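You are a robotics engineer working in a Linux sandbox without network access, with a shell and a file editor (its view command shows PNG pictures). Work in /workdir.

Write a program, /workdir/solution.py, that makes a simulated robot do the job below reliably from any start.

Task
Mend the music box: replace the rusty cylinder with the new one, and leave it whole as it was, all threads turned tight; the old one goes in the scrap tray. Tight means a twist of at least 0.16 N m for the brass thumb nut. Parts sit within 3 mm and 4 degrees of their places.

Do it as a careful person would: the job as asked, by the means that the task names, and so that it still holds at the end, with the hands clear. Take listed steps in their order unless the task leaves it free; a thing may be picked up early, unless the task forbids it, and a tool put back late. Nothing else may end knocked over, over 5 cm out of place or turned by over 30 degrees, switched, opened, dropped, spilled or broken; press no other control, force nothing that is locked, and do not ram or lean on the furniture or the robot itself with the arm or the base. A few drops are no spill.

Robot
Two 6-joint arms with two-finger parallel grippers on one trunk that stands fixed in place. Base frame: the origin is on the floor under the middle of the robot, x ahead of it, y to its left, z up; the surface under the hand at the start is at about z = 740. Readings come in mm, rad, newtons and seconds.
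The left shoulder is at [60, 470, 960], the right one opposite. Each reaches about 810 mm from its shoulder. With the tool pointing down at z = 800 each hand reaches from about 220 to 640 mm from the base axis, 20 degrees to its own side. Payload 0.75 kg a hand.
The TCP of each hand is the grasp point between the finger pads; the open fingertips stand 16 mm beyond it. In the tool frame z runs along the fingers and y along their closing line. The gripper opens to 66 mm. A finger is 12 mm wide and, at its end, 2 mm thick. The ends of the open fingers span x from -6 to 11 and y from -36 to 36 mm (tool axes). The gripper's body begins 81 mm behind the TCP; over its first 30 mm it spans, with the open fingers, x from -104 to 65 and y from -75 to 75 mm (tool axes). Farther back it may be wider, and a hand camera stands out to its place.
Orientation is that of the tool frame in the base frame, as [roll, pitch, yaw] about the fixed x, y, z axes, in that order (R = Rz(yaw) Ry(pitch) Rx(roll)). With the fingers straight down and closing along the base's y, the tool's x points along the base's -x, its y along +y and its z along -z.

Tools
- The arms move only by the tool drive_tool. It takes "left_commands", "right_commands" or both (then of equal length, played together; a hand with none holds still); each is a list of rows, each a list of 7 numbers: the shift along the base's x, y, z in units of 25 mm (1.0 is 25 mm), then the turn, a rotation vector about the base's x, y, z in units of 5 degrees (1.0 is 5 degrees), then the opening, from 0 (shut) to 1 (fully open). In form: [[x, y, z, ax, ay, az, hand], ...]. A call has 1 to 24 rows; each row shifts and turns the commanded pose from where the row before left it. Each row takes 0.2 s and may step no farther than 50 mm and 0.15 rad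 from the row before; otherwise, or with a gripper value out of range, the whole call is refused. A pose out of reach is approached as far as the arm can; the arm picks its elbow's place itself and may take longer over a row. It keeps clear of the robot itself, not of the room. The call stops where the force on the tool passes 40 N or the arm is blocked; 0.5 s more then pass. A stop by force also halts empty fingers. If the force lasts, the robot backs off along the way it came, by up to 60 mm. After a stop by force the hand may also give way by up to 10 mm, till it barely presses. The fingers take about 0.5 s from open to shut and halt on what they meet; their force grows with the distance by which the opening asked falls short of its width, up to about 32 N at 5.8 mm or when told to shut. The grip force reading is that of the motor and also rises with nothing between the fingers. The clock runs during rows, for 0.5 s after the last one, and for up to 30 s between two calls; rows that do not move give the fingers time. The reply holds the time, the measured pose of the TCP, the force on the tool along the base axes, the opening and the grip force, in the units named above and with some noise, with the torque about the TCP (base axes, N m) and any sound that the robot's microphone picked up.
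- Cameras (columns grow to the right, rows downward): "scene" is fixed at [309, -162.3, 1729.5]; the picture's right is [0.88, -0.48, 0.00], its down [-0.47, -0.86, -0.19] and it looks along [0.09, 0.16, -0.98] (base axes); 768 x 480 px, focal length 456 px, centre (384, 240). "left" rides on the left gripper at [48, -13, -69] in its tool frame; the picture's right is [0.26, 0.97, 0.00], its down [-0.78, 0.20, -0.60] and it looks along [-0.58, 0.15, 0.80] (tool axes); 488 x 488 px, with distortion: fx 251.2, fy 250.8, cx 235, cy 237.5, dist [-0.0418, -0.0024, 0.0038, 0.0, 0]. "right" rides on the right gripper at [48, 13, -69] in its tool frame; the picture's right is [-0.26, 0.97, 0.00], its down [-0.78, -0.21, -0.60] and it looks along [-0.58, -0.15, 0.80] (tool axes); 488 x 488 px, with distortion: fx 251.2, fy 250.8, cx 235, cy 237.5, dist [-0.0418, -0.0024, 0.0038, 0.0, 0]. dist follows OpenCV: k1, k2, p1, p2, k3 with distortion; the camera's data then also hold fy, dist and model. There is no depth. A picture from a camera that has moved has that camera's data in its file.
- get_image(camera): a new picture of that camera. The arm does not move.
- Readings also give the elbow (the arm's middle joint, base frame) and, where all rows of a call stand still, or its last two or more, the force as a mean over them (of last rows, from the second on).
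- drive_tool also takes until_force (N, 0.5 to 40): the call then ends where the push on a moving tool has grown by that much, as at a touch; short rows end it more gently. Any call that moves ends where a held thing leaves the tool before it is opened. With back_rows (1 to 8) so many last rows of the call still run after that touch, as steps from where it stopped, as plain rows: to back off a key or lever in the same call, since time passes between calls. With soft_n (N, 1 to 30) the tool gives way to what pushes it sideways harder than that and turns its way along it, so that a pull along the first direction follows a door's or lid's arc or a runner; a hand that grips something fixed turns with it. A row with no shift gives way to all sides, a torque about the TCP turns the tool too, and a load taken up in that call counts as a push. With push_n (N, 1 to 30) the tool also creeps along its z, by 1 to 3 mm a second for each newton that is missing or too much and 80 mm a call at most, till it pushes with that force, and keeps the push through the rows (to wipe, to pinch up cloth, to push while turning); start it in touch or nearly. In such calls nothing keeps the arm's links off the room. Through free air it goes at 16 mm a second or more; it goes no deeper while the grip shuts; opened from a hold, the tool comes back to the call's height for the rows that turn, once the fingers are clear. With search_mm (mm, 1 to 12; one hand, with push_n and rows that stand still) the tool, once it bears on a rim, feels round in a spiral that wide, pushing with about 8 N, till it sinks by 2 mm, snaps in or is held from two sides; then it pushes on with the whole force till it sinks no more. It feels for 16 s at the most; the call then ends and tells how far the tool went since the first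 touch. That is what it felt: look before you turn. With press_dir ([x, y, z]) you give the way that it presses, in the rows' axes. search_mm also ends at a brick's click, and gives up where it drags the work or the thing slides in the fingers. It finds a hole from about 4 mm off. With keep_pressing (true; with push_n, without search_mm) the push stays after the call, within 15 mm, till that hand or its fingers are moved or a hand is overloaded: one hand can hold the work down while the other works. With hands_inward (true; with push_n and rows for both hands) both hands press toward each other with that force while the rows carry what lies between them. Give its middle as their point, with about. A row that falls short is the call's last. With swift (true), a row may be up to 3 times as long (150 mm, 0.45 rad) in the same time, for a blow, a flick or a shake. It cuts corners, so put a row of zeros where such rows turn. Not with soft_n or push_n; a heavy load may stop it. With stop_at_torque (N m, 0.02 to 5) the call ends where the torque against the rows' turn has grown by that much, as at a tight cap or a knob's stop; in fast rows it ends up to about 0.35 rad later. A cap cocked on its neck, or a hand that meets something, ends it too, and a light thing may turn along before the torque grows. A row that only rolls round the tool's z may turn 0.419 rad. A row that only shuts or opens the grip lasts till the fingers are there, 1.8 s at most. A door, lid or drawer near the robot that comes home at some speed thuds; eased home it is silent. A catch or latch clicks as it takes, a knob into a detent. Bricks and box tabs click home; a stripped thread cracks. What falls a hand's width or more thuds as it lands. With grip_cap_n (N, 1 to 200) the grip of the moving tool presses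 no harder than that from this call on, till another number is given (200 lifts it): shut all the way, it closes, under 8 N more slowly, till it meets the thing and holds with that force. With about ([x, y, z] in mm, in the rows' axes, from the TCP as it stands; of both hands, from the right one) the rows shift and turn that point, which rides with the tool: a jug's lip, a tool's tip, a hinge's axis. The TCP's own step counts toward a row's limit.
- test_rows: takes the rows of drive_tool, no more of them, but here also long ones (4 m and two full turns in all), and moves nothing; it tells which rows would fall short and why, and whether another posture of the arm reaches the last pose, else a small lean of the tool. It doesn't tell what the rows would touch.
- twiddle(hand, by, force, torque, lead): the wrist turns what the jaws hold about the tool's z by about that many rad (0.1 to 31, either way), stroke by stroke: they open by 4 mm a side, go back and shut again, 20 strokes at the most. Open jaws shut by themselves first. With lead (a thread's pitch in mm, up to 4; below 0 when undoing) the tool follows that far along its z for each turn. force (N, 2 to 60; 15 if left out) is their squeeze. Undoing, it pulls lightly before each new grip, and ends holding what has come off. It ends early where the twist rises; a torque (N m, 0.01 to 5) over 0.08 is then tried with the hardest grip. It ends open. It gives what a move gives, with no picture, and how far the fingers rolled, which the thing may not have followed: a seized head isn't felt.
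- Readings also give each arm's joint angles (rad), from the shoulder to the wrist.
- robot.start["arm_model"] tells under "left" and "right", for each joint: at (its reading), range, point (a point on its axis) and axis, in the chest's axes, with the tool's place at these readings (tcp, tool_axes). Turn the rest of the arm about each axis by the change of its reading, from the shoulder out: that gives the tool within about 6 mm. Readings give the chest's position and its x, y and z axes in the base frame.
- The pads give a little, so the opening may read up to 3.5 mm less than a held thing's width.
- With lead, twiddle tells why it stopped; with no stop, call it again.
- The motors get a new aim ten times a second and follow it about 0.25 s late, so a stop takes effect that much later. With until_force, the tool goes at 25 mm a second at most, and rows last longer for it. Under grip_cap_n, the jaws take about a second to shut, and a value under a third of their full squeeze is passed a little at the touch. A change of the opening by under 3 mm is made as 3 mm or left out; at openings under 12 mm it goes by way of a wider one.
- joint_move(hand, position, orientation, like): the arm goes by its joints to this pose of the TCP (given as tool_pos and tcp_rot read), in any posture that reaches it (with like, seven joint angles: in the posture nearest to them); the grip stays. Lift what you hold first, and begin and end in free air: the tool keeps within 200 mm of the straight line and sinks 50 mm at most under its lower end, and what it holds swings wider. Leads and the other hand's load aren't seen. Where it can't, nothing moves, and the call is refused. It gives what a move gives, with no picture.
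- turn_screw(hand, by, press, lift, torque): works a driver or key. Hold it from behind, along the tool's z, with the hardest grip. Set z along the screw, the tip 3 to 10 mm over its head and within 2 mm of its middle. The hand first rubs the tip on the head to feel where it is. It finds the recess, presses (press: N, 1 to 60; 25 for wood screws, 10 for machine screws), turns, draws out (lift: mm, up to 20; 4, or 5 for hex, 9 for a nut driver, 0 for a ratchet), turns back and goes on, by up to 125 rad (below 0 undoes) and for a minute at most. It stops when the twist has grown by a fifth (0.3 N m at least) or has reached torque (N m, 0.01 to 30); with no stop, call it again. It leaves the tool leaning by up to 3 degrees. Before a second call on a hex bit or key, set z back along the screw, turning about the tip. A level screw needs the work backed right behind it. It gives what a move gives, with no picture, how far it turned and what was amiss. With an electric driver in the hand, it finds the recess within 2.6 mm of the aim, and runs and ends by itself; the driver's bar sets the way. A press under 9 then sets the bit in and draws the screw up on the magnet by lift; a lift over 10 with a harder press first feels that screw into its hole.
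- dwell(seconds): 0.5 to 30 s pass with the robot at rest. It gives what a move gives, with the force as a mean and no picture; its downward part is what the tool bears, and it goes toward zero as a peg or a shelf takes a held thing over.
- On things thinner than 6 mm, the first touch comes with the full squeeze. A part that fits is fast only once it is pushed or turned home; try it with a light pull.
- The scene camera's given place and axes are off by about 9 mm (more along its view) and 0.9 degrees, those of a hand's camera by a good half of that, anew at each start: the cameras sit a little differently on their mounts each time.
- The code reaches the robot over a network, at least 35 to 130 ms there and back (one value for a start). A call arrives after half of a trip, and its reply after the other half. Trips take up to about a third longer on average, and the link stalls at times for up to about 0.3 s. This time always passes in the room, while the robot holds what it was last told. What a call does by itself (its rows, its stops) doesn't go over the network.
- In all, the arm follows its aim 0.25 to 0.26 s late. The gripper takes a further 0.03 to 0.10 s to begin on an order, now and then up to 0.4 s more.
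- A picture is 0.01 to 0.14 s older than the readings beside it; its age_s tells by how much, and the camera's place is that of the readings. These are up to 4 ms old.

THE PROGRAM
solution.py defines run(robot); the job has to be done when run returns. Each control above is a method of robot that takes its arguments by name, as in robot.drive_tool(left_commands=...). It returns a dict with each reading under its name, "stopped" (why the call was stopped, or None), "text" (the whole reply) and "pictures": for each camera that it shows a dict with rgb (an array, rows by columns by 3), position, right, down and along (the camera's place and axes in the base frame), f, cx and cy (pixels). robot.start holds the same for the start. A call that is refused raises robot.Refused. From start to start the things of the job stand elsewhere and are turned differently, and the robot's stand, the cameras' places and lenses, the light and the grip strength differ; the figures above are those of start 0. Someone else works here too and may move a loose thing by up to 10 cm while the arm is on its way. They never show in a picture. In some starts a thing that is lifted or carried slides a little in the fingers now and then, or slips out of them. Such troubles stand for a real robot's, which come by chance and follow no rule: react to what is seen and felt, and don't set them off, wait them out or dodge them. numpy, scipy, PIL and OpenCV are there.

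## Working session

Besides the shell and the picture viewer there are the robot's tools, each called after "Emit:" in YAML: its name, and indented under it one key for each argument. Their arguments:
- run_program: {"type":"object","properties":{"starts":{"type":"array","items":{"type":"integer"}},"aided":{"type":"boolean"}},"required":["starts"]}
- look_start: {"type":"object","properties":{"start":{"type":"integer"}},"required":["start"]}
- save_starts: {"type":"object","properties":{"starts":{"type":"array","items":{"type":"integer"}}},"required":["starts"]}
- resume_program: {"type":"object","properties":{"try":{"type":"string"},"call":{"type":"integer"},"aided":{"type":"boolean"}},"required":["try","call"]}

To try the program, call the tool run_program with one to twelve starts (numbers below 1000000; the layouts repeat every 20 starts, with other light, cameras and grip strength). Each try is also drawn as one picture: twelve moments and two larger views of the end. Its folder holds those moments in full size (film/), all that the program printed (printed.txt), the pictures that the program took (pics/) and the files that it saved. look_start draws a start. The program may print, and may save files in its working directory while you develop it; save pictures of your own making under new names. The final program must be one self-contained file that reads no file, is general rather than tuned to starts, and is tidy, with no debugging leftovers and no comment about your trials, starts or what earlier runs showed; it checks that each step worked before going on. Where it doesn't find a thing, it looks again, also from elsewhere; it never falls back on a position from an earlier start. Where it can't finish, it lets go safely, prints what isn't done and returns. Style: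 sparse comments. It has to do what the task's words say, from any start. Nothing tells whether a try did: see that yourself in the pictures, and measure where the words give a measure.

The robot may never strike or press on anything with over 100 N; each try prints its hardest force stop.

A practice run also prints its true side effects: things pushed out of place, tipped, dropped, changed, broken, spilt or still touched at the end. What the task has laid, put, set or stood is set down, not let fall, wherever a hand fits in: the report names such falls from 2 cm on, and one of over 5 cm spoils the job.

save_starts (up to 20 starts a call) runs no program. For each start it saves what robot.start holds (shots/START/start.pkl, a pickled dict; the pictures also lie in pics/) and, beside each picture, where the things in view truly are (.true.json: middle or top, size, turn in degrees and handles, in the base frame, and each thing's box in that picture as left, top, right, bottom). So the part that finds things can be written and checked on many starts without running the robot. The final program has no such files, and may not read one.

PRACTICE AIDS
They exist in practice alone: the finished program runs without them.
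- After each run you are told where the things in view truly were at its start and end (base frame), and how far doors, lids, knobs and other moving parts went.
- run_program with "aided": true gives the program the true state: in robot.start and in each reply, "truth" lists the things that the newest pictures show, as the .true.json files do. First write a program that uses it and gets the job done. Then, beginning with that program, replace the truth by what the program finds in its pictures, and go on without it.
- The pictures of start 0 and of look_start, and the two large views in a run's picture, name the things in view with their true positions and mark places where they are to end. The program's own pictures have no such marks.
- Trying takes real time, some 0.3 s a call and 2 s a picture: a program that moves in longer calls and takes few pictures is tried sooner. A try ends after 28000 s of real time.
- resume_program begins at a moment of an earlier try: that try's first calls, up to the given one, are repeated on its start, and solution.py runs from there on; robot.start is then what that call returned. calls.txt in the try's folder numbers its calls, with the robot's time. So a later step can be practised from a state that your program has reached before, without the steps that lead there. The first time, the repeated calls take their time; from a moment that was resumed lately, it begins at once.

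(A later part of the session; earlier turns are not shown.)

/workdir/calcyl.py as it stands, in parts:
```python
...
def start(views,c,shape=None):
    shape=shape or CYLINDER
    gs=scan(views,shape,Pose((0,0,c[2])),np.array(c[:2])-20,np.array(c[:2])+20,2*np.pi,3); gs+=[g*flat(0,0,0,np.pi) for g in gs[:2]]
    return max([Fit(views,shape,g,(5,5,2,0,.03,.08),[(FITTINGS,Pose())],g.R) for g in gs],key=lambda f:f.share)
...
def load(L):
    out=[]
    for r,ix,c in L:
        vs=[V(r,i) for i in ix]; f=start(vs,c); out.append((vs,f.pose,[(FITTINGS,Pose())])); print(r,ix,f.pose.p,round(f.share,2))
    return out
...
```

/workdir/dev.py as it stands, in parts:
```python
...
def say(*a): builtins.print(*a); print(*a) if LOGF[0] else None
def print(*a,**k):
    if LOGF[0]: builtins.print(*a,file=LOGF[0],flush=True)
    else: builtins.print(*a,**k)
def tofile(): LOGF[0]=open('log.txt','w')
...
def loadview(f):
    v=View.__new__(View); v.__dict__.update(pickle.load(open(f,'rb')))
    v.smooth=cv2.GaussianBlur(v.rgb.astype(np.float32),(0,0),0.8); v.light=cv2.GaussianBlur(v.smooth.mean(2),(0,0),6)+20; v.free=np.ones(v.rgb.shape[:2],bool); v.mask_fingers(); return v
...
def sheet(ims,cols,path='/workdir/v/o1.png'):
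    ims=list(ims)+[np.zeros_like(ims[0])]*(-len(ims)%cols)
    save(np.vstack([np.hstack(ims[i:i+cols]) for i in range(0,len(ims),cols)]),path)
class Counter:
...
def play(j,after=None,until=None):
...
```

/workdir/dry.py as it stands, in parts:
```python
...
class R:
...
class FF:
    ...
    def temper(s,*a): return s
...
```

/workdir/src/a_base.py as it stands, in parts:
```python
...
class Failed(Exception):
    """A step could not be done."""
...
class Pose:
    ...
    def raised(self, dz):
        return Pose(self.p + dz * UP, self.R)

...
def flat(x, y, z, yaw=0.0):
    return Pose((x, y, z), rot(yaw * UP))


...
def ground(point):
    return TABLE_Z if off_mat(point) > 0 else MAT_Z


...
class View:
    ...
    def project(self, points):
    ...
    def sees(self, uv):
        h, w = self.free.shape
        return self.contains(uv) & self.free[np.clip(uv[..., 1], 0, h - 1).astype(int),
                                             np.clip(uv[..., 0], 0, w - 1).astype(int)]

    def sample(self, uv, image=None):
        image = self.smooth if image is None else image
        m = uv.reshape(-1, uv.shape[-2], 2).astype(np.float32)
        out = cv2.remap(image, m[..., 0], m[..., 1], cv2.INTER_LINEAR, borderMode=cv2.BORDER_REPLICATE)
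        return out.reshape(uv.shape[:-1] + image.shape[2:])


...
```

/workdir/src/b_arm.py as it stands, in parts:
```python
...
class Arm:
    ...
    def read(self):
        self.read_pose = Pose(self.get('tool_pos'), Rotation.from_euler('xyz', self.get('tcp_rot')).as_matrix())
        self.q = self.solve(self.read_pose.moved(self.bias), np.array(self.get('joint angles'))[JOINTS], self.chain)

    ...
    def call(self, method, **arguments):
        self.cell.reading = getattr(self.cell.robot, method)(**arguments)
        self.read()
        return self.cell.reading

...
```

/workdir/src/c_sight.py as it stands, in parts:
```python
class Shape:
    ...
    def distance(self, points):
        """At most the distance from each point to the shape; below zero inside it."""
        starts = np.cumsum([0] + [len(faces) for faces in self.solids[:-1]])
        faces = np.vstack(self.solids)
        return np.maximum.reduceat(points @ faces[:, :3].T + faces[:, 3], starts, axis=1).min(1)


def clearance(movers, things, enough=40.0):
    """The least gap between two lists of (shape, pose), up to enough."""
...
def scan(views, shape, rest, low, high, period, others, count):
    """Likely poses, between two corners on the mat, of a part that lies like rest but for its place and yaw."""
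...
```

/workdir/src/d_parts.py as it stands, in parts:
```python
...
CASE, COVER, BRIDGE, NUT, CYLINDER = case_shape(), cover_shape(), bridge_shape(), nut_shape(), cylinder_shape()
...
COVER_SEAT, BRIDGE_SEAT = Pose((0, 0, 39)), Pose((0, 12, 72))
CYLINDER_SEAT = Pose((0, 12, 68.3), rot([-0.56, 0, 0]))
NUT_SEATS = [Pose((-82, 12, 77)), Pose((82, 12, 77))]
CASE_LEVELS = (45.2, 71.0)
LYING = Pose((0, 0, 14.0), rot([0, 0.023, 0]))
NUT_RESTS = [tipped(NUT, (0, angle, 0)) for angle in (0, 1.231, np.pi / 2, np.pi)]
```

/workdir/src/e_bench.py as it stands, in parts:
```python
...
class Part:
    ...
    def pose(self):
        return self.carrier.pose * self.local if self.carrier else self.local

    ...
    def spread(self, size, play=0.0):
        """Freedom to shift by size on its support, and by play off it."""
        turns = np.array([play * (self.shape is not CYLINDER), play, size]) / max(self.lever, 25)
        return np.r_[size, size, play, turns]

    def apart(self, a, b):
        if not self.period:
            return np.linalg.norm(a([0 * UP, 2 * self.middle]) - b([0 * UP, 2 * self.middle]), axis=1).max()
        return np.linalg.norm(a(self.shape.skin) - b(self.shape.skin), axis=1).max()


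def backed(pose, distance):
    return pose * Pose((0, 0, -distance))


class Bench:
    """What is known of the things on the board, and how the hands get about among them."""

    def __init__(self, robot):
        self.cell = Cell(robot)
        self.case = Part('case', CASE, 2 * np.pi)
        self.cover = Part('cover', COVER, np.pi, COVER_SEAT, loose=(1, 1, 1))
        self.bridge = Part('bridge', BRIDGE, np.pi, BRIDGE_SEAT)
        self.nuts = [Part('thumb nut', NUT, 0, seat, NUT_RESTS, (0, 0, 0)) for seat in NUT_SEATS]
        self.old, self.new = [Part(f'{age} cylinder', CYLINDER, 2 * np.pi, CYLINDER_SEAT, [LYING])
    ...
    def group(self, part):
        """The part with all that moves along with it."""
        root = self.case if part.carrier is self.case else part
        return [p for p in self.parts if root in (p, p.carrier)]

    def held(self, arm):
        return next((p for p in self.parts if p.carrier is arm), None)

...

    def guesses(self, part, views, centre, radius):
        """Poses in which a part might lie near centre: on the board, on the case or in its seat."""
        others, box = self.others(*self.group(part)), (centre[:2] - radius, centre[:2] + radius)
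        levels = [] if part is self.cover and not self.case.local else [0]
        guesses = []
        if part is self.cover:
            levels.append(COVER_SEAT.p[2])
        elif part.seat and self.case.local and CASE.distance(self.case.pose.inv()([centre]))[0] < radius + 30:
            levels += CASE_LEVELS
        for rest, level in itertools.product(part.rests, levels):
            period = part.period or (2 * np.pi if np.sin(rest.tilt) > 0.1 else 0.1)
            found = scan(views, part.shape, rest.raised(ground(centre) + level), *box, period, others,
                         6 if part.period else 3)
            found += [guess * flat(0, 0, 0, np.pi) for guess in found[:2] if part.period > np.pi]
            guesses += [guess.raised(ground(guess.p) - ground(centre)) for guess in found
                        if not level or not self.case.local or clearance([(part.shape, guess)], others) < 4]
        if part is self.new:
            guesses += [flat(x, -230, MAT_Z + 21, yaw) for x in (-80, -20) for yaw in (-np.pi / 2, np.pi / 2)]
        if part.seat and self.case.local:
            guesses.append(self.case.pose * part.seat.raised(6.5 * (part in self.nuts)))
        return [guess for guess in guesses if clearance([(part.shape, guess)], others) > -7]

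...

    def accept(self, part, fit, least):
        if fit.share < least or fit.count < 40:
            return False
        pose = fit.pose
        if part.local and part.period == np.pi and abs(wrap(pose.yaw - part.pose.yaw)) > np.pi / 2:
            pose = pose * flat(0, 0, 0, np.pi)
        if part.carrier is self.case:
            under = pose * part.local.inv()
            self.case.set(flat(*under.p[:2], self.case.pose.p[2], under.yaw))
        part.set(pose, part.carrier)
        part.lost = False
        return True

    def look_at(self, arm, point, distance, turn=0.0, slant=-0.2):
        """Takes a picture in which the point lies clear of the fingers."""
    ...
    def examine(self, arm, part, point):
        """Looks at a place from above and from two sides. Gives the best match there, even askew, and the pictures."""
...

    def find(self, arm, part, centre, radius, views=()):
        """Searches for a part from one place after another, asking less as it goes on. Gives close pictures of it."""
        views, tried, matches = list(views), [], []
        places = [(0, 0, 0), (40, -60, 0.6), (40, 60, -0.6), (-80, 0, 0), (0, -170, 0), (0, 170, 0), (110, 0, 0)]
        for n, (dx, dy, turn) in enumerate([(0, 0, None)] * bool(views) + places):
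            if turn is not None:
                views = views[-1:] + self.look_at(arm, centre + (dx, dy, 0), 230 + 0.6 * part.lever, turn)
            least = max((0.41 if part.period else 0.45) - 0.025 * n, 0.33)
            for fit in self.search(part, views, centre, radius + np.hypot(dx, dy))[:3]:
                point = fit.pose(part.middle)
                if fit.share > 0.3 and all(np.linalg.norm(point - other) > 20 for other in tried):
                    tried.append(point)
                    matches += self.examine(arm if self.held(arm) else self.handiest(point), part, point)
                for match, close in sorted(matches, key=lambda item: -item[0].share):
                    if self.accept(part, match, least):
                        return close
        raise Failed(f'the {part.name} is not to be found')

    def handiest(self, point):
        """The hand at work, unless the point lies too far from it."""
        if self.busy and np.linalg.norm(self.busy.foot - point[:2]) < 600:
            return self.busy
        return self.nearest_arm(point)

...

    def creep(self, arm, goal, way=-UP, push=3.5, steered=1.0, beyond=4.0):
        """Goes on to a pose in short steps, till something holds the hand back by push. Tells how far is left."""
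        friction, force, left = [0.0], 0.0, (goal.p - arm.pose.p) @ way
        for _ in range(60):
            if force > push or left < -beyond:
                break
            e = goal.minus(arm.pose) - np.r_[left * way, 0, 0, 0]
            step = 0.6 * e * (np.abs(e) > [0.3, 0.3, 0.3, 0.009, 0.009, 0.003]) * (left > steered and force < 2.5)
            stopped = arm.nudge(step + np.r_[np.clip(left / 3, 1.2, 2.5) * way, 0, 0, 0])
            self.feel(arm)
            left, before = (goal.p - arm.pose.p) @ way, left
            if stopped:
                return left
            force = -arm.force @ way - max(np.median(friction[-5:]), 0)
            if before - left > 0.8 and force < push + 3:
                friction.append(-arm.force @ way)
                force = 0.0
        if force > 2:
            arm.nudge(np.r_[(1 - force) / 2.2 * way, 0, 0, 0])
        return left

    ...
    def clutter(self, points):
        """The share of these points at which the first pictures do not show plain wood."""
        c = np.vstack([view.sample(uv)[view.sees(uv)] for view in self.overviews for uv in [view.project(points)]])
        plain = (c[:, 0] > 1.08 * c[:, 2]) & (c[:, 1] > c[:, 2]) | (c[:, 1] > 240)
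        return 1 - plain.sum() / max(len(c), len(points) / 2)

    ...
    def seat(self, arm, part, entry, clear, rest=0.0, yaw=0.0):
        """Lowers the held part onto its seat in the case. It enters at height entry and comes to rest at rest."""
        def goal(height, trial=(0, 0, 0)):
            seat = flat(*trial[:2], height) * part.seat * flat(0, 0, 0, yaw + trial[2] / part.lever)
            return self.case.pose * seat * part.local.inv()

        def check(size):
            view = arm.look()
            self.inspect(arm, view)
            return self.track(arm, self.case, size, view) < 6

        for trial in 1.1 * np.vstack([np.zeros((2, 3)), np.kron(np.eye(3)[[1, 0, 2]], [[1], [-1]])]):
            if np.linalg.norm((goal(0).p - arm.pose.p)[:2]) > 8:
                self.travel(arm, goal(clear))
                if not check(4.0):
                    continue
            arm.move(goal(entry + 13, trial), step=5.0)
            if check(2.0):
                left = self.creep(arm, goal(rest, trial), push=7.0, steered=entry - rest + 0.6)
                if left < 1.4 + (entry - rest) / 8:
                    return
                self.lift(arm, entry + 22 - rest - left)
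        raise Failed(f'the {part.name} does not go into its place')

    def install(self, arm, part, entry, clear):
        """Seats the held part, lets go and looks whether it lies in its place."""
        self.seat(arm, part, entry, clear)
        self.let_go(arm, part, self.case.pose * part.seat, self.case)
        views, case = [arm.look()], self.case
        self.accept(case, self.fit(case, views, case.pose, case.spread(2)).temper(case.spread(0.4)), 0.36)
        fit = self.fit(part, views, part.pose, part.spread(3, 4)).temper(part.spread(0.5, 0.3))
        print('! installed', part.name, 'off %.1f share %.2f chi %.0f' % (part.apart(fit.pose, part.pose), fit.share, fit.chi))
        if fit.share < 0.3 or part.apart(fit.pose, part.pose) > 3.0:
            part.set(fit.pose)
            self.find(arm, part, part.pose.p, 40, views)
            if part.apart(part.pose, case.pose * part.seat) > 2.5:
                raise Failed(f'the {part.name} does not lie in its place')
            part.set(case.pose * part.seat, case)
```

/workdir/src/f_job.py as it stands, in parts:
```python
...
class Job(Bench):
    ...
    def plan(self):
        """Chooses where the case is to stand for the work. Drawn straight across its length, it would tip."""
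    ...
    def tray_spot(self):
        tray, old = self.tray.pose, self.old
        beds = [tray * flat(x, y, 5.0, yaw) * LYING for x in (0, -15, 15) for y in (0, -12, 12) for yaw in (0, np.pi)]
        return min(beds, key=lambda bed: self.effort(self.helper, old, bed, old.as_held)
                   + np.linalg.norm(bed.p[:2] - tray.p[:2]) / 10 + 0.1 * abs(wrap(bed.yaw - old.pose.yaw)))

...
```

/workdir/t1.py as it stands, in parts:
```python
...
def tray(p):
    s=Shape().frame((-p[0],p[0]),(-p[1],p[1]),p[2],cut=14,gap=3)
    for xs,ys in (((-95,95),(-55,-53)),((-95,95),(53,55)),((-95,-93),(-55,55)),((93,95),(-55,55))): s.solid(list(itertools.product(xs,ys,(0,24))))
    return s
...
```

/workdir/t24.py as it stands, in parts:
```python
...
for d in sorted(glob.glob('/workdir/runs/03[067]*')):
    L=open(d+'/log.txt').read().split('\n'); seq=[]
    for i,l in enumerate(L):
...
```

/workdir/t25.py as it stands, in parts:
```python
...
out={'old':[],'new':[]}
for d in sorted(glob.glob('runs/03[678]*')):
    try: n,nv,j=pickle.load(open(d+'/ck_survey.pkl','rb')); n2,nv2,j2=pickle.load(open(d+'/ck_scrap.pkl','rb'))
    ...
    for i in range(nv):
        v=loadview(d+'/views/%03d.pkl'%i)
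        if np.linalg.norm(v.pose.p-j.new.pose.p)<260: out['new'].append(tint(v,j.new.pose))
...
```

```bash
cd /workdir && python3 - <<'E'
s=open('src/e_bench.py').read()
s=s.replace('''def backed(pose, distance):
    return pose * Pose((0, 0, -distance))
''','''def backed(pose, distance):
    return pose * Pose((0, 0, -distance))


def colours(views, points):
    return np.vstack([view.sample(uv)[view.sees(uv)] for view in views for uv in [view.project(points)]])


def drum_hue(views, pose):
    """About 0.2 for rust and 0.6 for brass."""
    c = colours(views, pose(list(itertools.product(range(-28, 39, 6), (-6, 0, 6), [0]))))
    return np.median(np.arctan2(c[:, 1] - c[:, 2], c[:, 0] - c[:, 2])) if len(c) else np.pi
''')
a=s.index('    def guesses(self'); b=s.index('    def accept(self')
s=s[:a]+'''    def floor(self, part, point):
        """The level on which a part would lie there: table, board or tray."""
        if part.seat and self.tray.local and np.all(np.abs(self.tray.pose.inv()(point)[:2]) < (92, 52)):
            return MAT_Z + TRAY_FLOOR
        return ground(point)

    def guesses(self, part, views, centre, radius):
        """Poses in which a part might lie near centre: on the board, on the case or in its seat."""
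        others, box = self.others(*self.group(part)), (centre[:2] - radius, centre[:2] + radius)
        levels, floor, guesses = [0], self.floor(part, centre), []
        if part is self.cover:
            levels = [0, COVER_SEAT.p[2]] if self.case.local else [COVER_SEAT.p[2]]
        if part.seat and self.case.local and CASE.distance(self.case.pose.inv()([centre]))[0] < radius + 30:
            levels += () if part is self.cover else CASE_LEVELS
            seat = self.case.pose * part.seat.raised(6.5 * (part in self.nuts))
            guesses += [seat] if np.abs(seat.p - centre)[:2].max() < radius + 15 else []
        for rest, level in itertools.product(part.rests, levels):
            period = part.period or (2 * np.pi if np.sin(rest.tilt) > 0.1 else 0.1)
            found = scan(views, part.shape, rest.raised(floor + level), *box, period, others, 6 if part.period else 3)
            found += [guess * flat(0, 0, 0, np.pi) for guess in found[:2] if part.period > np.pi]
            guesses += [guess.raised(self.floor(part, guess.p) - floor) for guess in found
                        if not level or not self.case.local or clearance([(part.shape, guess)], others) < 4]
        if part is self.new:
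            guesses += [flat(*cradle, yaw) for cradle in CRADLES for yaw in (-np.pi / 2, np.pi / 2)
                        if np.abs(cradle - centre)[:2].max() < radius + 15]
        return [guess for guess in guesses if clearance([(part.shape, guess)], others) > -7]

    def search(self, part, views, centre, radius):
        """Matches for a part near centre, the best first."""
        guesses = self.guesses(part, views, centre, radius) if views else []
        fits = [self.fit(part, views, guess, part.spread(5)) for guess in guesses]
        if part.shape is CYLINDER:
            fits = [f for f in fits if abs(drum_hue(views, f.pose) - (0.07 if part is self.old else 0.77)) < 0.35]
        for twin in [pose(part.middle) for shape, pose in self.others(part) if shape is part.shape]:
            fits = [f for f in fits if np.linalg.norm(f.pose(part.middle) - twin) > 18]
        return sorted(fits, key=lambda f: -f.share * min(f.count / 100, 1))

'''+s[b:]
a=s.index('    def find(self'); b=s.index('    def handiest(self')
s=s[:a]+'''    def find(self, arm, part, centre, radius, views=()):
        """Searches for a part near centre, then all over the board, asking less as it goes on. Gives close pictures."""
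        views, tried, matches = list(views), [], []
        board = sorted(itertools.product((-90, 90), range(-350, 560, 180), [MAT_Z]),
                       key=lambda place: np.linalg.norm(place - centre))
        places = [(centre, None)] * bool(views) + [(centre + (dx, dy, 0), turn) for dx, dy, turn in (
            (0, 0, 0), (40, -60, 0.6), (40, 60, -0.6), (-80, 0, 0))] + [(np.array(place), 0) for place in board]
        for n, (place, turn) in enumerate(places):
            if turn is not None:
                arm = arm if self.held(arm) or n < 4 else self.handiest(place)
                views = views[-1:] + self.look_at(arm, place, 230 + 0.6 * part.lever, turn)
            least = max((0.41 if part.period else 0.45) - 0.025 * n, 0.33)
            for fit in self.search(part, views, place, max(radius, min(50 * n, 180)))[:3]:
                point = fit.pose(part.middle)
                if fit.share > 0.3 and all(np.linalg.norm(point - other) > 20 for other in tried):
                    tried.append(point)
                    matches += self.examine(arm if self.held(arm) else self.handiest(point), part, point)
                for match, close in sorted(matches, key=lambda item: -item[0].share):
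                    if self.accept(part, match, least):
                        return close
        raise Failed(f'the {part.name} is not to be found')

'''+s[b:]
s=s.replace("""        c = np.vstack([view.sample(uv)[view.sees(uv)] for view in self.overviews for uv in [view.project(points)]])
""","""        c = colours(self.overviews, points)
""")
open('src/e_bench.py','w').write(s)
s=open('src/d_parts.py').read()
s=s.replace("CASE_LEVELS = (45.2, 71.0)\n","CASE_LEVELS, TRAY_FLOOR = (45.2, 71.0), 5.0\nCRADLES = np.array([(-80, -230, MAT_Z + 21), (-20, -230, MAT_Z + 21)])\n")
open('src/d_parts.py','w').write(s)
s=open('src/f_job.py').read()
s=s.replace("tray * flat(x, y, 5.0, yaw) * LYING for x in (0, -15, 15) for y in (0, -12, 12) for yaw in (0, np.pi)]","tray * flat(x, y, TRAY_FLOOR, yaw) * LYING\n                for x, y, yaw in itertools.product((0, -15, 15), (0, -12, 12), (0, np.pi))]")
open('src/f_job.py','w').write(s)
E
ls runs/038_start227/pics | head -5; cat > t26.py <<'E'
from dev import *
import glob,json
for d in sorted(glob.glob('runs/03[678]*')):
    try: n,nv,j=pickle.load(open(d+'/ck_new.pkl','rb'))
    except Exception as e: continue
    v=loadview(d+'/views/%03d.pkl'%(nv-1))
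    f=Fit([v],CYLINDER,j.new.pose,j.new.spread(3,1),[(CASE,j.case.pose)])
    L=open(d+'/log.txt').read(); L=L[:L.index('== checkpoint new')].split('\n')
    i=max(k for k,l in enumerate(L) if l.startswith(' > creep')); g=np.array(L[i][L[i].index('[')+1:L[i].index(']')].split(),float)
    k=max(k for k,l in enumerate(L) if l.startswith(' < creep')); p=np.array(L[k-1].split()[5:8],float)
    print(d[5:],'fit',(j.case.pose.inv()*f.pose).p-CYLINDER_SEAT.p,'%.2f'%f.share,'hand-goal',(p-g)@j.case.pose.R)
E
python3 t26.py
```

```text
000_left.json
000_left.png
000_right.json
000_right.png
000_scene.json
036_start211 fit [0.89 0.71 1.07] 0.52 hand-goal [ 0.87  0.57 -0.2 ]
036_start212 fit [-0.48 -0.59 -0.07] 0.51 hand-goal [-0.25  0.74  0.4 ]
036_start213 fit [0.55 0.26 1.03] 0.49 hand-goal [0.36 0.26 0.2 ]
036_start214 fit [-0.43 -0.59  0.06] 0.55 hand-goal [-0.32  2.17  3.8 ]
036_start215 fit [ 0.59 -0.21  0.38] 0.57 hand-goal [ 0.71  0.39 -0.1 ]
036_start217 fit [-0.5  -1.15 -0.9 ] 0.51 hand-goal [-0.31  0.07 -0.4 ]
036_start218 fit [-0.16 -0.11  0.05] 0.52 hand-goal [ 0.   0.  -0.8]
037_start214 fit [ 0.41 -0.15  0.05] 0.56 hand-goal [0.82 1.29 1.9 ]
037_start216 fit [-0.67  0.1   0.74] 0.56 hand-goal [-0.44  0.09 -0.1 ]
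037_start217 fit [0.21 0.14 0.41] 0.59 hand-goal [ 0.39  0.77 -0.4 ]
037_start218 fit [-1.08 -0.29 -0.08] 0.48 hand-goal [-0.89  0.55 -0.6 ]
037_start219 fit [-0.04  0.14  0.43] 0.58 hand-goal [ 0.05  0.61 -0.2 ]
038_start221 fit [-1.1  -0.39  0.28] 0.56 hand-goal [-0.49  0.86  1.4 ]
038_start222 fit [ 1.11 -0.19  0.57] 0.50 hand-goal [2.02 0.13 0.3 ]
038_start223 fit [-0.55 -0.25  0.54] 0.58 hand-goal [-0.5   0.01  0.1 ]
038_start224 fit [ 0.23 -0.96 -0.59] 0.50 hand-goal [1.83 0.45 3.6 ]
038_start225 fit [ 0.49 -0.48 -0.03] 0.53 hand-goal [ 0.5  -0.11  0.3 ]
038_start226 fit [ 0.68 -0.5  -0.32] 0.47 hand-goal [1.57 0.22 2.5 ]
038_start227 fit [-1.21 -0.03  0.57] 0.53 hand-goal [-0.77  0.38  0.5 ]
038_start228 fit [ 0.76 -0.45  0.19] 0.52 hand-goal [ 0.92 -0.02  0.2 ]
038_start229 fit [ 0.78 -0.13  0.63] 0.56 hand-goal [0.82 0.03 0.3 ]
038_start230 fit [-0.25  0.18  0.32] 0.50 hand-goal [-0.09  0.6  -0.8 ]
038_start231 fit [-0.11 -0.36  0.2 ] 0.47 hand-goal [ 0.35 -0.53 -0.3 ]
```

```bash
cd /workdir && python3 - <<'E'
s=open('src/e_bench.py').read()
s=s.replace('''    def creep(self, arm, goal, way=-UP, push=3.5, steered=1.0, beyond=4.0):
        """Goes on to a pose in short steps, till something holds the hand back by push. Tells how far is left."""
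''','''    def creep(self, arm, goal, way=-UP, push=3.5, guided=1.0, beyond=4.0, play=0 * UP):
        """Goes on to a pose in short steps, till something holds the hand back by push. Tells how far is left.

        On the last, guided stretch it steers only along the direction play."""
''')
s=s.replace('''            step = 0.6 * e * (np.abs(e) > [0.3, 0.3, 0.3, 0.009, 0.009, 0.003]) * (left > steered and force < 2.5)
''','''            step = 0.6 * e * (np.abs(e) > [0.3, 0.3, 0.3, 0.009, 0.009, 0.003]) * (force < 2.5)
            if left <= guided:
                step = np.r_[step[:3] @ play * play, 0, 0, 0]
''')
s=s.replace('''                left = self.creep(arm, goal(rest, trial), push=7.0, steered=entry - rest + 0.6)
''','''                play = self.case.pose.R[:, 0] * (part.shape is CYLINDER)
                left = self.creep(arm, goal(rest, trial), push=7.0, guided=entry - rest + 0.6, play=play)
''')
s=s.replace("part.spread(3, 4)).temper(part.spread(0.5, 0.3))","part.spread(3, 4)).temper(part.spread(0.5, 0.3) + (1.5, 0, 0, 0, 0, 0))")
s=s.replace("part.apart(fit.pose, part.pose) > 3.0:","part.apart(fit.pose, part.pose) > 2.2:").replace("case.pose * part.seat) > 2.5:","case.pose * part.seat) > 2.2:")
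open('src/e_bench.py','w').write(s)
E
grep -n "steered" src/*.py; cat droptest.py; grep "== checkpoint" runs/038_start225/log.txt | awk '{print $3,$5}' | tr '\n' ' '; timeout 100 python3 dry.py 5 2>&1 | tail -3
```

```text
from dev import *
def drop(j,part,grips,where,speed=None):
    """where: part pose at release"""
    arm=j.arm
    def go():
        if not j.held(arm): j.fetch(arm,part,grips())
        j.travel(arm,where()*part.local.inv())
    try: go()
    except Failed as e: say('  real mishap',e); j.attempt(go)
    arm.set_grip(66); part.set(part.pose); part.lost=True; arm.grip=0.9
    n=j.cell.robot.n; say('--- drop',part.name,part.pose.p,'call',n); ck('drop%d'%n,j)
    first=[]
    def step():
        if not first: first.append(1); say('  found',part.pose(part.middle),'tilt %.0f'%np.degrees(part.pose.tilt),'after',j.cell.robot.n-n)
        try: j.fetch(arm,part,grips())
        except Exception as e: print(traceback.format_exc()); say('  mishap',repr(e)); raise
    j.attempt(step)
    say('  held again after',j.cell.robot.n-n,'in hand',deg((arm.pose.inv()*part.pose).minus(Pose()))[:3])
survey 38 open 71 slid 71 nut0 175 nut1 298 bridge 329 scrap 399 new 479 bridge2 522 on0 657 on1 816 back 851 cover 888 end 889 5 ok shift [0. 0.] 21s
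```

```bash
cd /workdir && cat > chaos.py <<'E'
"""dev only: lets go of the carried part at a random point of some carries"""
from dev import *
import dev
def arm_chaos(j,seed,plan):
    """plan: {step name: probability}"""
    rng=np.random.default_rng(seed); st={'step':None,'armed':False,'in':False}
    chosen={k for k,p in plan.items() if rng.random()<p}
    g0=dev._guard
    def guard(j_,name,step):
        f=g0(j_,name,step)
        def g():
            if st['step']!=name: st['step']=name; st['armed']=name in chosen; st['skip']=int(rng.random()<0.5) if name=='scrap' else int(rng.random()<0.8) if name=='new' else 0
            return f()
        return g
    dev._guard=guard
    t0=Bench.travel
    def travel(self,arm,goal):
        part=self.held(arm)
        if part and st['armed'] and np.linalg.norm(goal.p-arm.pose.p)>60:
            if st['skip']: st['skip']-=1
            else:
                st['in']=(arm.pose.p.copy(),goal.p.copy(),rng.uniform(0.03,0.97),part)
        try: return t0(self,arm,goal)
        finally: st['in']=False
    Bench.travel=travel
    d0=Arm.drive
    def drive(self,rows,**o):
        if not st['in'] or not st['armed'] or self.grip: return d0(self,rows,**o)
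        a,b,f,part=st['in']; rows=np.array(rows)
        P=self.pose.p+np.cumsum(rows[:,:3],0)*25@self.cell.base.R.T
        hit=np.nonzero(((P-a)[:,:2]@(b-a)[:2])/((b-a)[:2]@(b-a)[:2]+1e-6)>f)[0]
        if not len(hit): return d0(self,rows,**o)
        k=hit[0]; st['armed']=False; rows=rows[:k+2]
        for r in rows: self.aim_R=rot(np.radians(5)*r[3:])@self.aim_R
        full=[[float(v) for v in r]+[0.0 if i<k else (part.grip.width+7)/66] for i,r in enumerate(rows)]
        self.call('drive_tool',**{self.name+'_commands':full})
        self.rest(3); self.slack=np.zeros(6)
        c=(j.case.pose.inv()*part.pose).p
        say('--- drop',st['step'],'at',np.round(part.pose.p),'in case',np.round(c),'call',j.cell.robot.n)
        return {'stopped':'left the tool'}
    Arm.drive=drive
E
cat > solution.py <<'E'
import sys; sys.path.insert(0,'/workdir')
from chaos import *
def run(robot):
    tofile(); j=Job(Counter(robot))
    arm_chaos(j,int(abs(sum(robot.start['left_tool_pos']))*1000)%100000,dict(open=.25,nut0=.2,nut1=.2,bridge=.5,scrap=.5,new=.5,bridge2=.5,on0=.3,on1=.3,cover=.6))
    play(j)
E
cp solution.py sol_chaos.py
```

```text
(no output)
```

Emit:
run_program:
  starts: [240,241,243,244,245,246,250,252]
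  aided: true

```text
start 240: the program ran to its end; ended at 1025 s after 627 calls; force stops 0; side effects: none; picture: runs/039_start240/film.png
truly, at the start (base frame, mm): walnut music box case middle [416.0, 78.0, 788.0], turned -99.0 degrees; new cylinder middle [311.0, -214.0, 767.0], turned -90.0 degrees; steel bridge middle [429.0, 86.0, 830.0], turned -99.0 degrees; glazed cover middle [417.0, 88.0, 832.0], turned -99.0 degrees; brass thumb nut middle [443.0, 167.0, 836.0], turned -99.0 degrees; brass thumb nut middle [416.0, 5.0, 836.0], turned -99.0 degrees; rusty cylinder middle [429.0, 86.0, 815.0], turned -99.0 degrees; scrap tray top [476.0, -235.0, 750.0], turned -90.0 degrees; blue craft board middle [389.0, 26.0, 755.0], turned -90.0 degrees; scrap tray middle [476.0, -235.0, 759.0], turned -90.0 degrees
truly, at the end (base frame, mm): walnut music box case middle [386.0, 175.0, 788.0], turned -101.0 degrees; new cylinder middle [311.0, -214.0, 767.0], turned -90.0 degrees; steel bridge middle [498.0, 215.0, 758.0], turned -98.0 degrees; glazed cover middle [408.0, 551.0, 787.0], turned -168.0 degrees; brass thumb nut middle [420.0, 398.0, 759.0], turned 139.0 degrees; brass thumb nut middle [288.0, 288.0, 759.0], turned 150.0 degrees; rusty cylinder middle [400.0, 183.0, 815.0], turned -101.0 degrees; scrap tray top [476.0, -235.0, 750.0], turned -90.0 degrees; scrap tray middle [476.0, -235.0, 759.0], turned -90.0 degrees; blue craft board middle [389.0, 27.0, 755.0], turned -90.0 degrees; keepsake box middle [595.0, -550.0, 764.0], turned -90.0 degrees
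--- drop bridge at [ 65. 235. 851.] in case [-78.  51. 105.] call 382
! mishap in bridge Failed('the bridge has slipped from the fingers') call 382
FAILED in bridge Failed('the bridge is not to be found') call 626

start 241: the program ran to its end; ended at 486 s after 356 calls; force stops 0; side effects: none; picture: runs/039_start241/film.png
truly, at the start (base frame, mm): walnut music box case middle [409.0, 54.0, 788.0], turned -76.0 degrees; new cylinder middle [342.0, -181.0, 760.0], turned 147.0 degrees; steel bridge middle [418.0, 67.0, 830.0], turned -76.0 degrees; glazed cover middle [407.0, 65.0, 832.0], turned -76.0 degrees; brass thumb nut middle [399.0, 147.0, 836.0], turned -76.0 degrees; brass thumb nut middle [438.0, -12.0, 836.0], turned -76.0 degrees; rusty cylinder middle [418.0, 67.0, 815.0], turned -76.0 degrees; scrap tray top [483.0, -210.0, 750.0], turned -92.0 degrees; blue craft board middle [407.0, 55.0, 755.0], turned -92.0 degrees; scrap tray middle [483.0, -210.0, 759.0], turned -92.0 degrees
truly, at the end (base frame, mm): walnut music box case middle [388.0, 136.0, 788.0], turned -77.0 degrees; new cylinder middle [342.0, -181.0, 761.0], turned 147.0 degrees; steel bridge middle [398.0, 149.0, 830.0], turned -77.0 degrees; brass thumb nut middle [542.0, 32.0, 759.0], turned -54.0 degrees; rusty cylinder middle [398.0, 149.0, 815.0], turned -77.0 degrees; scrap tray middle [482.0, -209.0, 759.0], turned -92.0 degrees; blue craft board middle [407.0, 56.0, 755.0], turned -92.0 degrees
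--- drop nut1 at [ 29.  86. 867.] in case [ 27.  48. 121.] call 344
! mishap in nut1 Failed('the thumb nut has slipped from the fingers') call 344
! mishap in nut1 Failed('the left hand does not get round the thumb nut') call 355
! mishap in nut1 Failed('the left hand does not get round the thumb nut') call 355
! mishap in nut1 Failed('the left hand does not get round the thumb nut') call 355
! mishap in nut1 Failed('the left hand does not get round the thumb nut') call 355
! mishap in nut1 Failed('the left hand does not get round the thumb nut') call 355
FAILED in nut1 Failed('the left hand does not get round the thumb nut') call 355

start 243: the program ran to its end; ended at 1737 s after 1268 calls; force stops 0; side effects: none; picture: runs/039_start243/film.png
truly, at the start (base frame, mm): walnut music box case middle [434.0, 101.0, 788.0], turned -52.0 degrees; new cylinder middle [332.0, -157.0, 767.0], turned -89.0 degrees; steel bridge middle [437.0, 116.0, 830.0], turned -52.0 degrees; glazed cover middle [428.0, 109.0, 832.0], turned -52.0 degrees; brass thumb nut middle [386.0, 181.0, 836.0], turned -52.0 degrees; brass thumb nut middle [488.0, 52.0, 836.0], turned -52.0 degrees; rusty cylinder middle [437.0, 116.0, 815.0], turned -52.0 degrees; scrap tray top [498.0, -175.0, 750.0], turned -89.0 degrees; blue craft board middle [407.0, 85.0, 755.0], turned -89.0 degrees; scrap tray middle [498.0, -175.0, 759.0], turned -89.0 degrees; music box leaflet middle [734.0, 64.0, 873.0], turned -87.0 degrees
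truly, at the end (base frame, mm): walnut music box case middle [434.0, 101.0, 788.0], turned -52.0 degrees; new cylinder middle [438.0, 117.0, 815.0], turned -52.0 degrees; steel bridge middle [437.0, 116.0, 830.0], turned -52.0 degrees; glazed cover middle [461.0, 255.0, 813.0], turned -40.0 degrees; brass thumb nut middle [387.0, 182.0, 836.0], turned 142.0 degrees; brass thumb nut middle [488.0, 52.0, 836.0], turned -160.0 degrees; rusty cylinder middle [499.0, -173.0, 765.0], turned -89.0 degrees; scrap tray top [498.0, -175.0, 750.0], turned -89.0 degrees; scrap tray middle [498.0, -175.0, 759.0], turned -89.0 degrees; blue craft board middle [406.0, 85.0, 755.0], turned -89.0 degrees; keepsake box middle [595.0, -500.0, 764.0], turned -90.0 degrees
! mishap in nut0 Failed('the thumb nut has slipped from the fingers') call 198
--- drop scrap at [ -42. -155.  805.] in case [ 172. -177.   59.] call 472
! mishap in scrap Failed('the rusty cylinder has slipped from the fingers') call 472
--- drop new at [ -1.  94. 866.] in case [  1.   9. 120.] call 571
! mishap in new Failed('the new cylinder has slipped from the fingers') call 571
--- drop bridge2 at [ 14. 238. 848.] in case [-103.  109.  102.] call 643
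! mishap in bridge2 Failed('the bridge has slipped from the fingers') call 643
--- drop on1 at [ 46.  73. 867.] in case [ 65.  36. 121.] call 854
! mishap in on1 Failed('the thumb nut has slipped from the fingers') call 854
--- drop cover at [ 38. 124. 870.] in case [-63.  67. 124.] call 1085
! mishap in cover Failed('the cover has slipped from the fingers') call 1085
FAILED in cover Failed('the cover is not to be found') call 1267

start 244: the program ran to its end; ended at 1109 s after 625 calls; force stops 0; side effects: none; picture: runs/039_start244/film.png
truly, at the start (base frame, mm): walnut music box case middle [446.0, 239.0, 788.0], turned -47.0 degrees; new cylinder middle [345.0, -46.0, 760.0], turned 13.0 degrees; steel bridge middle [447.0, 255.0, 830.0], turned -47.0 degrees; glazed cover middle [438.0, 246.0, 832.0], turned -47.0 degrees; brass thumb nut middle [392.0, 315.0, 836.0], turned -47.0 degrees; brass thumb nut middle [503.0, 194.0, 836.0], turned -47.0 degrees; rusty cylinder middle [447.0, 255.0, 815.0], turned -47.0 degrees; scrap tray top [480.0, -95.0, 750.0], turned -91.0 degrees; scrap tray middle [480.0, -95.0, 759.0], turned -91.0 degrees; blue craft board middle [401.0, 169.0, 755.0], turned -91.0 degrees
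truly, at the end (base frame, mm): walnut music box case middle [443.0, 241.0, 788.0], turned -47.0 degrees; new cylinder middle [345.0, -46.0, 761.0], turned 13.0 degrees; steel bridge middle [487.0, 434.0, 755.0], turned -52.0 degrees; glazed cover middle [437.0, 694.0, 787.0], turned -11.0 degrees; brass thumb nut middle [394.0, 455.0, 759.0], turned -156.0 degrees; brass thumb nut middle [511.0, 346.0, 759.0], turned -162.0 degrees; rusty cylinder middle [445.0, 257.0, 815.0], turned -47.0 degrees; scrap tray top [480.0, -95.0, 750.0], turned -91.0 degrees; blue craft board middle [401.0, 169.0, 755.0], turned -91.0 degrees; scrap tray middle [480.0, -95.0, 759.0], turned -91.0 degrees; keepsake box middle [595.0, -450.0, 764.0], turned -90.0 degrees
--- drop open at [ 22. 474. 885.] in case [-287.  258.  139.] call 59
! mishap in open Failed('the cover has slipped from the fingers') call 59
--- drop bridge at [ 55. 296. 851.] in case [-132.  159.  105.] call 366
! mishap in bridge Failed('the bridge has slipped from the fingers') call 366
FAILED in bridge Failed('the bridge is not to be found') call 624

start 245: the program ran to its end; ended at 1171 s after 888 calls; force stops 0; side effects: none; picture: runs/039_start245/film.png
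truly, at the start (base frame, mm): walnut music box case middle [395.0, 128.0, 788.0], turned -85.0 degrees; new cylinder middle [319.0, -145.0, 760.0], turned 133.0 degrees; steel bridge middle [406.0, 139.0, 830.0], turned -85.0 degrees; glazed cover middle [394.0, 138.0, 832.0], turned -85.0 degrees; brass thumb nut middle [400.0, 221.0, 836.0], turned -85.0 degrees; brass thumb nut middle [413.0, 58.0, 836.0], turned -85.0 degrees; rusty cylinder middle [406.0, 139.0, 815.0], turned -85.0 degrees; scrap tray top [449.0, -162.0, 750.0], turned -88.0 degrees; blue craft board middle [353.0, 96.0, 755.0], turned -88.0 degrees; scrap tray middle [449.0, -162.0, 759.0], turned -88.0 degrees; music box leaflet middle [692.0, 96.0, 873.0], turned -86.0 degrees
truly, at the end (base frame, mm): walnut music box case middle [396.0, 127.0, 788.0], turned -86.0 degrees; new cylinder middle [407.0, 138.0, 815.0], turned -86.0 degrees; steel bridge middle [408.0, 139.0, 830.0], turned -86.0 degrees; glazed cover middle [395.0, 137.0, 832.0], turned -86.0 degrees; brass thumb nut middle [402.0, 221.0, 836.0], turned -4.0 degrees; brass thumb nut middle [413.0, 57.0, 836.0], turned -38.0 degrees; rusty cylinder middle [450.0, -162.0, 765.0], turned 92.0 degrees; scrap tray top [450.0, -162.0, 750.0], turned -88.0 degrees; scrap tray middle [450.0, -162.0, 759.0], turned -88.0 degrees; blue craft board middle [353.0, 96.0, 755.0], turned -88.0 degrees; keepsake box middle [545.0, -500.0, 764.0], turned -90.0 degrees
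--- drop open at [ 21. 449. 884.] in case [-399.   -7.  138.] call 57
! mishap in open Failed('the cover has slipped from the fingers') call 57
done 888 1171.4 cpu 58 MB 187

start 246: the program ran to its end; ended at 467 s after 242 calls; force stops 0; side effects: none; picture: runs/039_start246/film.png
truly, at the start (base frame, mm): walnut music box case middle [451.0, 112.0, 788.0], turned -45.0 degrees; new cylinder middle [348.0, -296.0, 760.0], turned -22.0 degrees; steel bridge middle [453.0, 128.0, 830.0], turned -45.0 degrees; glazed cover middle [444.0, 120.0, 832.0], turned -45.0 degrees; brass thumb nut middle [395.0, 187.0, 836.0], turned -45.0 degrees; brass thumb nut middle [510.0, 70.0, 836.0], turned -45.0 degrees; rusty cylinder middle [453.0, 128.0, 815.0], turned -45.0 degrees; scrap tray top [488.0, -310.0, 750.0], turned -91.0 degrees; blue craft board middle [410.0, -46.0, 755.0], turned -91.0 degrees; scrap tray middle [488.0, -310.0, 759.0], turned -91.0 degrees
truly, at the end (base frame, mm): walnut music box case middle [451.0, 112.0, 788.0], turned -45.0 degrees; new cylinder middle [348.0, -296.0, 760.0], turned -22.0 degrees; steel bridge middle [453.0, 128.0, 830.0], turned -45.0 degrees; glazed cover middle [532.0, 376.0, 790.0], turned -27.0 degrees; brass thumb nut middle [395.0, 187.0, 836.0], turned -46.0 degrees; brass thumb nut middle [510.0, 70.0, 836.0], turned -45.0 degrees; rusty cylinder middle [453.0, 128.0, 815.0], turned -45.0 degrees; scrap tray top [488.0, -310.0, 750.0], turned -91.0 degrees; scrap tray middle [488.0, -310.0, 759.0], turned -91.0 degrees; blue craft board middle [410.0, -46.0, 755.0], turned -91.0 degrees
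--- drop open at [ 31. 319. 872.] in case [-98. 103. 126.] call 57
! mishap in open Failed('the cover has slipped from the fingers') call 57
FAILED in open Failed('the cover is not to be found') call 241

start 250: the program ran to its end; ended at 1595 s after 965 calls; force stops 0; side effects: none; picture: runs/039_start250/film.png
truly, at the start (base frame, mm): walnut music box case middle [398.0, 159.0, 788.0], turned -90.0 degrees; new cylinder middle [356.0, -232.0, 760.0], turned -18.0 degrees; steel bridge middle [410.0, 170.0, 830.0], turned -90.0 degrees; glazed cover middle [398.0, 170.0, 832.0], turned -90.0 degrees; brass thumb nut middle [410.0, 252.0, 836.0], turned -90.0 degrees; brass thumb nut middle [410.0, 88.0, 836.0], turned -90.0 degrees; rusty cylinder middle [410.0, 170.0, 815.0], turned -90.0 degrees; blue craft board middle [411.0, 23.0, 755.0], turned -91.0 degrees; scrap tray middle [491.0, -241.0, 759.0], turned -91.0 degrees
truly, at the end (base frame, mm): walnut music box case middle [397.0, 160.0, 788.0], turned -90.0 degrees; new cylinder middle [409.0, 170.0, 815.0], turned -90.0 degrees; steel bridge middle [362.0, 248.0, 812.0], turned -94.0 degrees; glazed cover middle [444.0, 536.0, 787.0], turned 178.0 degrees; brass thumb nut middle [416.0, 393.0, 759.0], turned 171.0 degrees; brass thumb nut middle [510.0, 223.0, 759.0], turned 155.0 degrees; rusty cylinder middle [491.0, -240.0, 764.0], turned -90.0 degrees; scrap tray top [492.0, -241.0, 750.0], turned -91.0 degrees; scrap tray middle [492.0, -241.0, 759.0], turned -91.0 degrees; blue craft board middle [412.0, 23.0, 755.0], turned -91.0 degrees
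--- drop nut1 at [ 86. 190. 863.] in case [-30. 103. 117.] call 308
! mishap in nut1 Failed('the thumb nut has slipped from the fingers') call 308
--- drop scrap at [  -9. -162.  823.] in case [320.   1.  77.] call 442
! mishap in scrap Failed('the rusty cylinder has slipped from the fingers') call 442
--- drop new at [-108.   17.  859.] in case [139. -94. 113.] call 542
! mishap in new Failed('the new cylinder has slipped from the fingers') call 542
--- drop bridge2 at [-24. 183. 846.] in case [-25.  -7. 100.] call 617
! mishap in bridge2 Failed('the bridge has slipped from the fingers') call 617
FAILED in bridge2 Failed('the bridge is not to be found') call 964

start 252: the program ran to its end; ended at 482 s after 325 calls; force stops 0; side effects: none; picture: runs/039_start252/film.png
truly, at the start (base frame, mm): walnut music box case middle [369.0, 196.0, 788.0], turned -68.0 degrees; new cylinder middle [282.0, -122.0, 767.0], turned -89.0 degrees; steel bridge middle [377.0, 211.0, 830.0], turned -68.0 degrees; glazed cover middle [365.0, 206.0, 832.0], turned -68.0 degrees; brass thumb nut middle [345.0, 286.0, 836.0], turned -68.0 degrees; brass thumb nut middle [408.0, 135.0, 836.0], turned -68.0 degrees; rusty cylinder middle [377.0, 211.0, 815.0], turned -68.0 degrees; scrap tray top [431.0, -89.0, 750.0], turned 120.0 degrees; scrap tray middle [431.0, -89.0, 759.0], turned 120.0 degrees; blue craft board middle [357.0, 119.0, 755.0], turned -89.0 degrees; music box leaflet middle [684.0, 63.0, 873.0], turned -96.0 degrees
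truly, at the end (base frame, mm): walnut music box case middle [364.0, 203.0, 788.0], turned -66.0 degrees; new cylinder middle [283.0, -123.0, 767.0], turned -89.0 degrees; steel bridge middle [440.0, 249.0, 758.0], turned -68.0 degrees; glazed cover middle [367.0, 633.0, 787.0], turned 1.0 degrees; brass thumb nut middle [333.0, 428.0, 759.0], turned -168.0 degrees; brass thumb nut middle [458.0, 288.0, 759.0], turned -177.0 degrees; rusty cylinder middle [370.0, 217.0, 815.0], turned -66.0 degrees; scrap tray top [431.0, -89.0, 750.0], turned 120.0 degrees; blue craft board middle [357.0, 119.0, 755.0], turned -89.0 degrees; scrap tray middle [431.0, -89.0, 759.0], turned 120.0 degrees; keepsake box middle [545.0, -500.0, 764.0], turned -90.0 degrees
--- drop bridge at [ 23. 155. 850.] in case [-41.  36. 104.] call 312
! mishap in bridge Failed('the bridge has slipped from the fingers') call 312
! mishap in bridge Failed('the left hand does not get round the bridge') call 324
! mishap in bridge Failed('the left hand does not get round the bridge') call 324
! mishap in bridge Failed('the left hand does not get round the bridge') call 324
! mishap in bridge Failed('the left hand does not get round the bridge') call 324
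! mishap in bridge Failed('the left hand does not get round the bridge') call 324
FAILED in bridge Failed('the left hand does not get round the bridge') call 324
```

```bash
cd /workdir && cat > t27.py <<'E'
from dev import *
import re
ims=[]
for r,key in (('039_start240','slipped'),('039_start244','bridge has slipped'),('039_start250','bridge has slipped'),('039_start252','slipped'),('039_start241','slipped'),('039_start243','cover has slipped'),('039_start246','slipped')):
    L=open(f'runs/{r}/log.txt').read(); i=L.index(key); vs=[int(x) for x in re.findall(r'  look v(\d+)',L[i:])]
    k=vs[0] if r[-3:] not in('241','252') else vs[-1]
    im=(255*(loadview(f'runs/{r}/views/%03d.pkl'%k).rgb/255.)**.7).astype(np.uint8); im=cv2.resize(im,(400,400),interpolation=cv2.INTER_AREA); cv2.putText(im,r[-3:]+' v%d'%k,(4,16),0,.6,(255,0,0),2); ims.append(im)
sheet(ims,4)
E
python3 t27.py; grep -h "! found\|! examine" runs/039_start241/log.txt | tail -2;  grep -h "! examine" runs/039_start246/log.txt | tail -n +4 | head -4; grep -h "! examine" runs/039_start240/log.txt | tail -n +4 | head -4
```

```text
! examine thumb nut 0.49 0.45 [135.78  -7.95 759.  ] tilt 90
! found thumb nut [135.78  -7.95 759.  ] tilt 90
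```

View /workdir/v/o1.png

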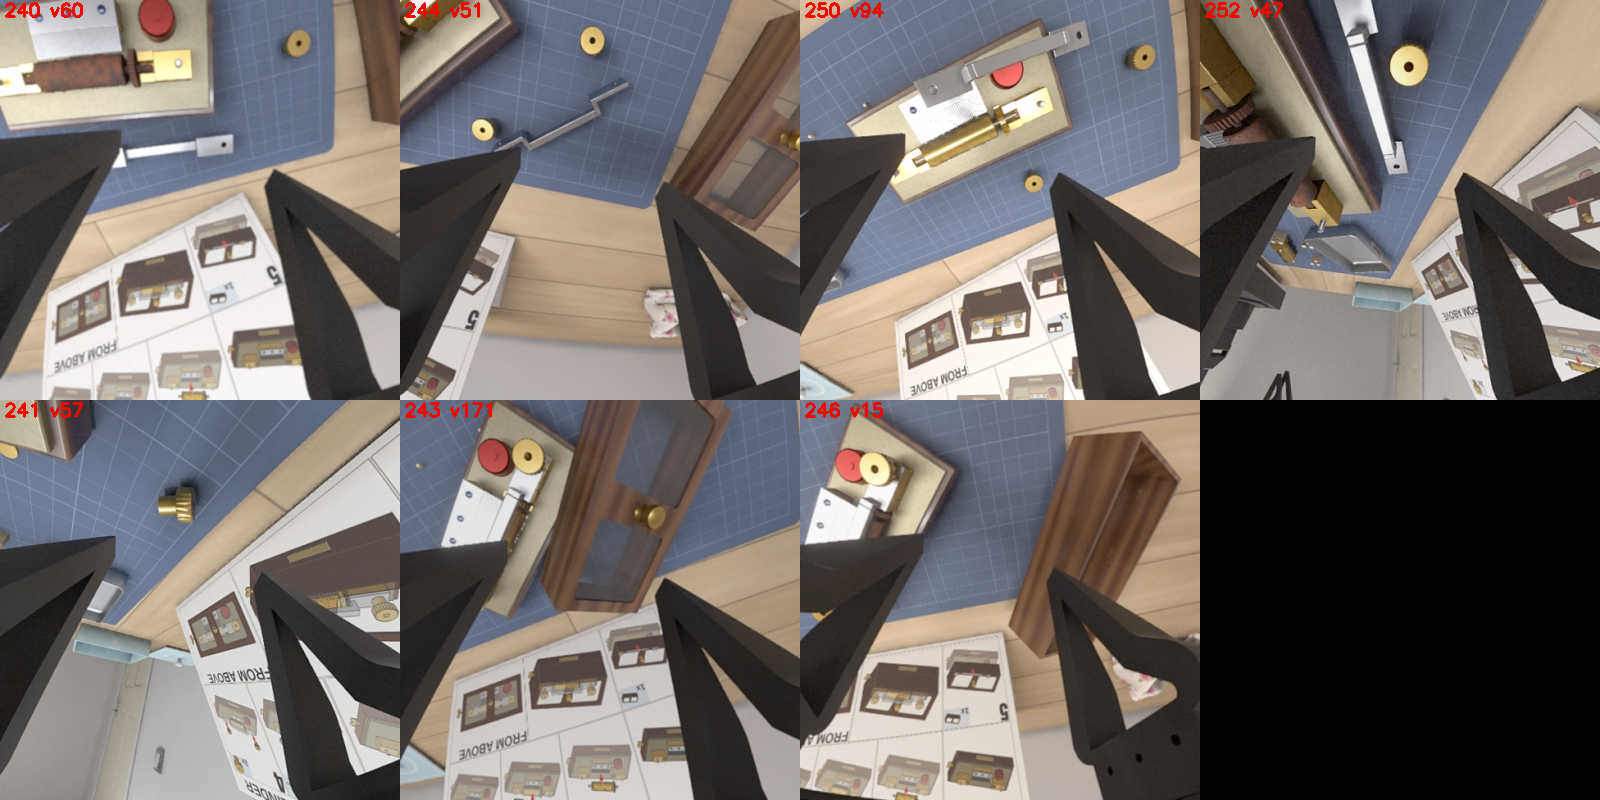

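```bash
cd /workdir && cat > t28.py <<'E'
from dev import *
import re,glob
for d in sorted(glob.glob('runs/03[06789]*')):
    L=open(d+'/log.txt').read().split('\n')
    for i,l in enumerate(L):
        if 'held thing left' in l:
            p=np.array(l.split()[5:8],float)
            k=max(k for k in range(i) if L[k].startswith(' > lift') and L[k-1].startswith('   fit') or L[k].startswith(' > lift'))
            p0=np.array([x for x in L[:k] if re.match(r'  c\d',x)][-1].split()[5:8],float)
            f=next((x for x in L[i:] if x.startswith('! found')),'-'); m=next((x for x in L[i:] if 'slipped from' in x and x.startswith(('! mis','FAILED'))),'')
            c=pickle.load(open(d+'/ck_slid.pkl','rb'))[2].case.pose if os.path.exists(d+'/ck_slid.pkl') else None
            print(d[5:],m[10:22],'carried %.0f up %.0f'%(np.linalg.norm((p-p0)[:2]),p[2]-p0[2]),'tcp z',p[2],'in case',(c.inv()(p))[:2].round() if c else '',f[8:])
E
python3 t28.py
```

```text
030_start205  carried 93 up 82 tcp z 857.6 in case [-125.   15.] 
036_start217 n nut0 Faile carried 88 up 19 tcp z 883.9 in case [-171.    5.] thumb nut [ 34.87 378.72 757.47] tilt 71
037_start214 n cover Fail carried 141 up 126 tcp z 957.1 in case [-277.  106.] cover [ 29.88 421.97 791.75] tilt 0
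037_start217 n nut0 Faile carried 145 up -77 tcp z 787.8 in case [-227.    1.] thumb nut [ 20.87 368.62 759.45] tilt 0
037_start217 n on1 Failed carried 2 up 119 tcp z 895.0 in case [-178.  -46.] thumb nut [-45.66 324.47 757.47] tilt 71
038_start222 n cover Fail carried 1 up 25 tcp z 856.5 in case [-432.   48.] cover [ 22.15 522.6  785.75] tilt 0
038_start227 n nut0 Faile carried 94 up 18 tcp z 882.3 in case [-166.  -35.] thumb nut [ 29.75 363.18 759.45] tilt 0
038_start228 n open Faile carried 470 up -33 tcp z 839.8 in case [-268.  314.] cover [  3.61 526.92 785.75] tilt 0
039_start243 n nut0 Faile carried 141 up -47 tcp z 816.9 in case [-194.  104.] thumb nut [-46.25 313.77 757.47] tilt 71
```

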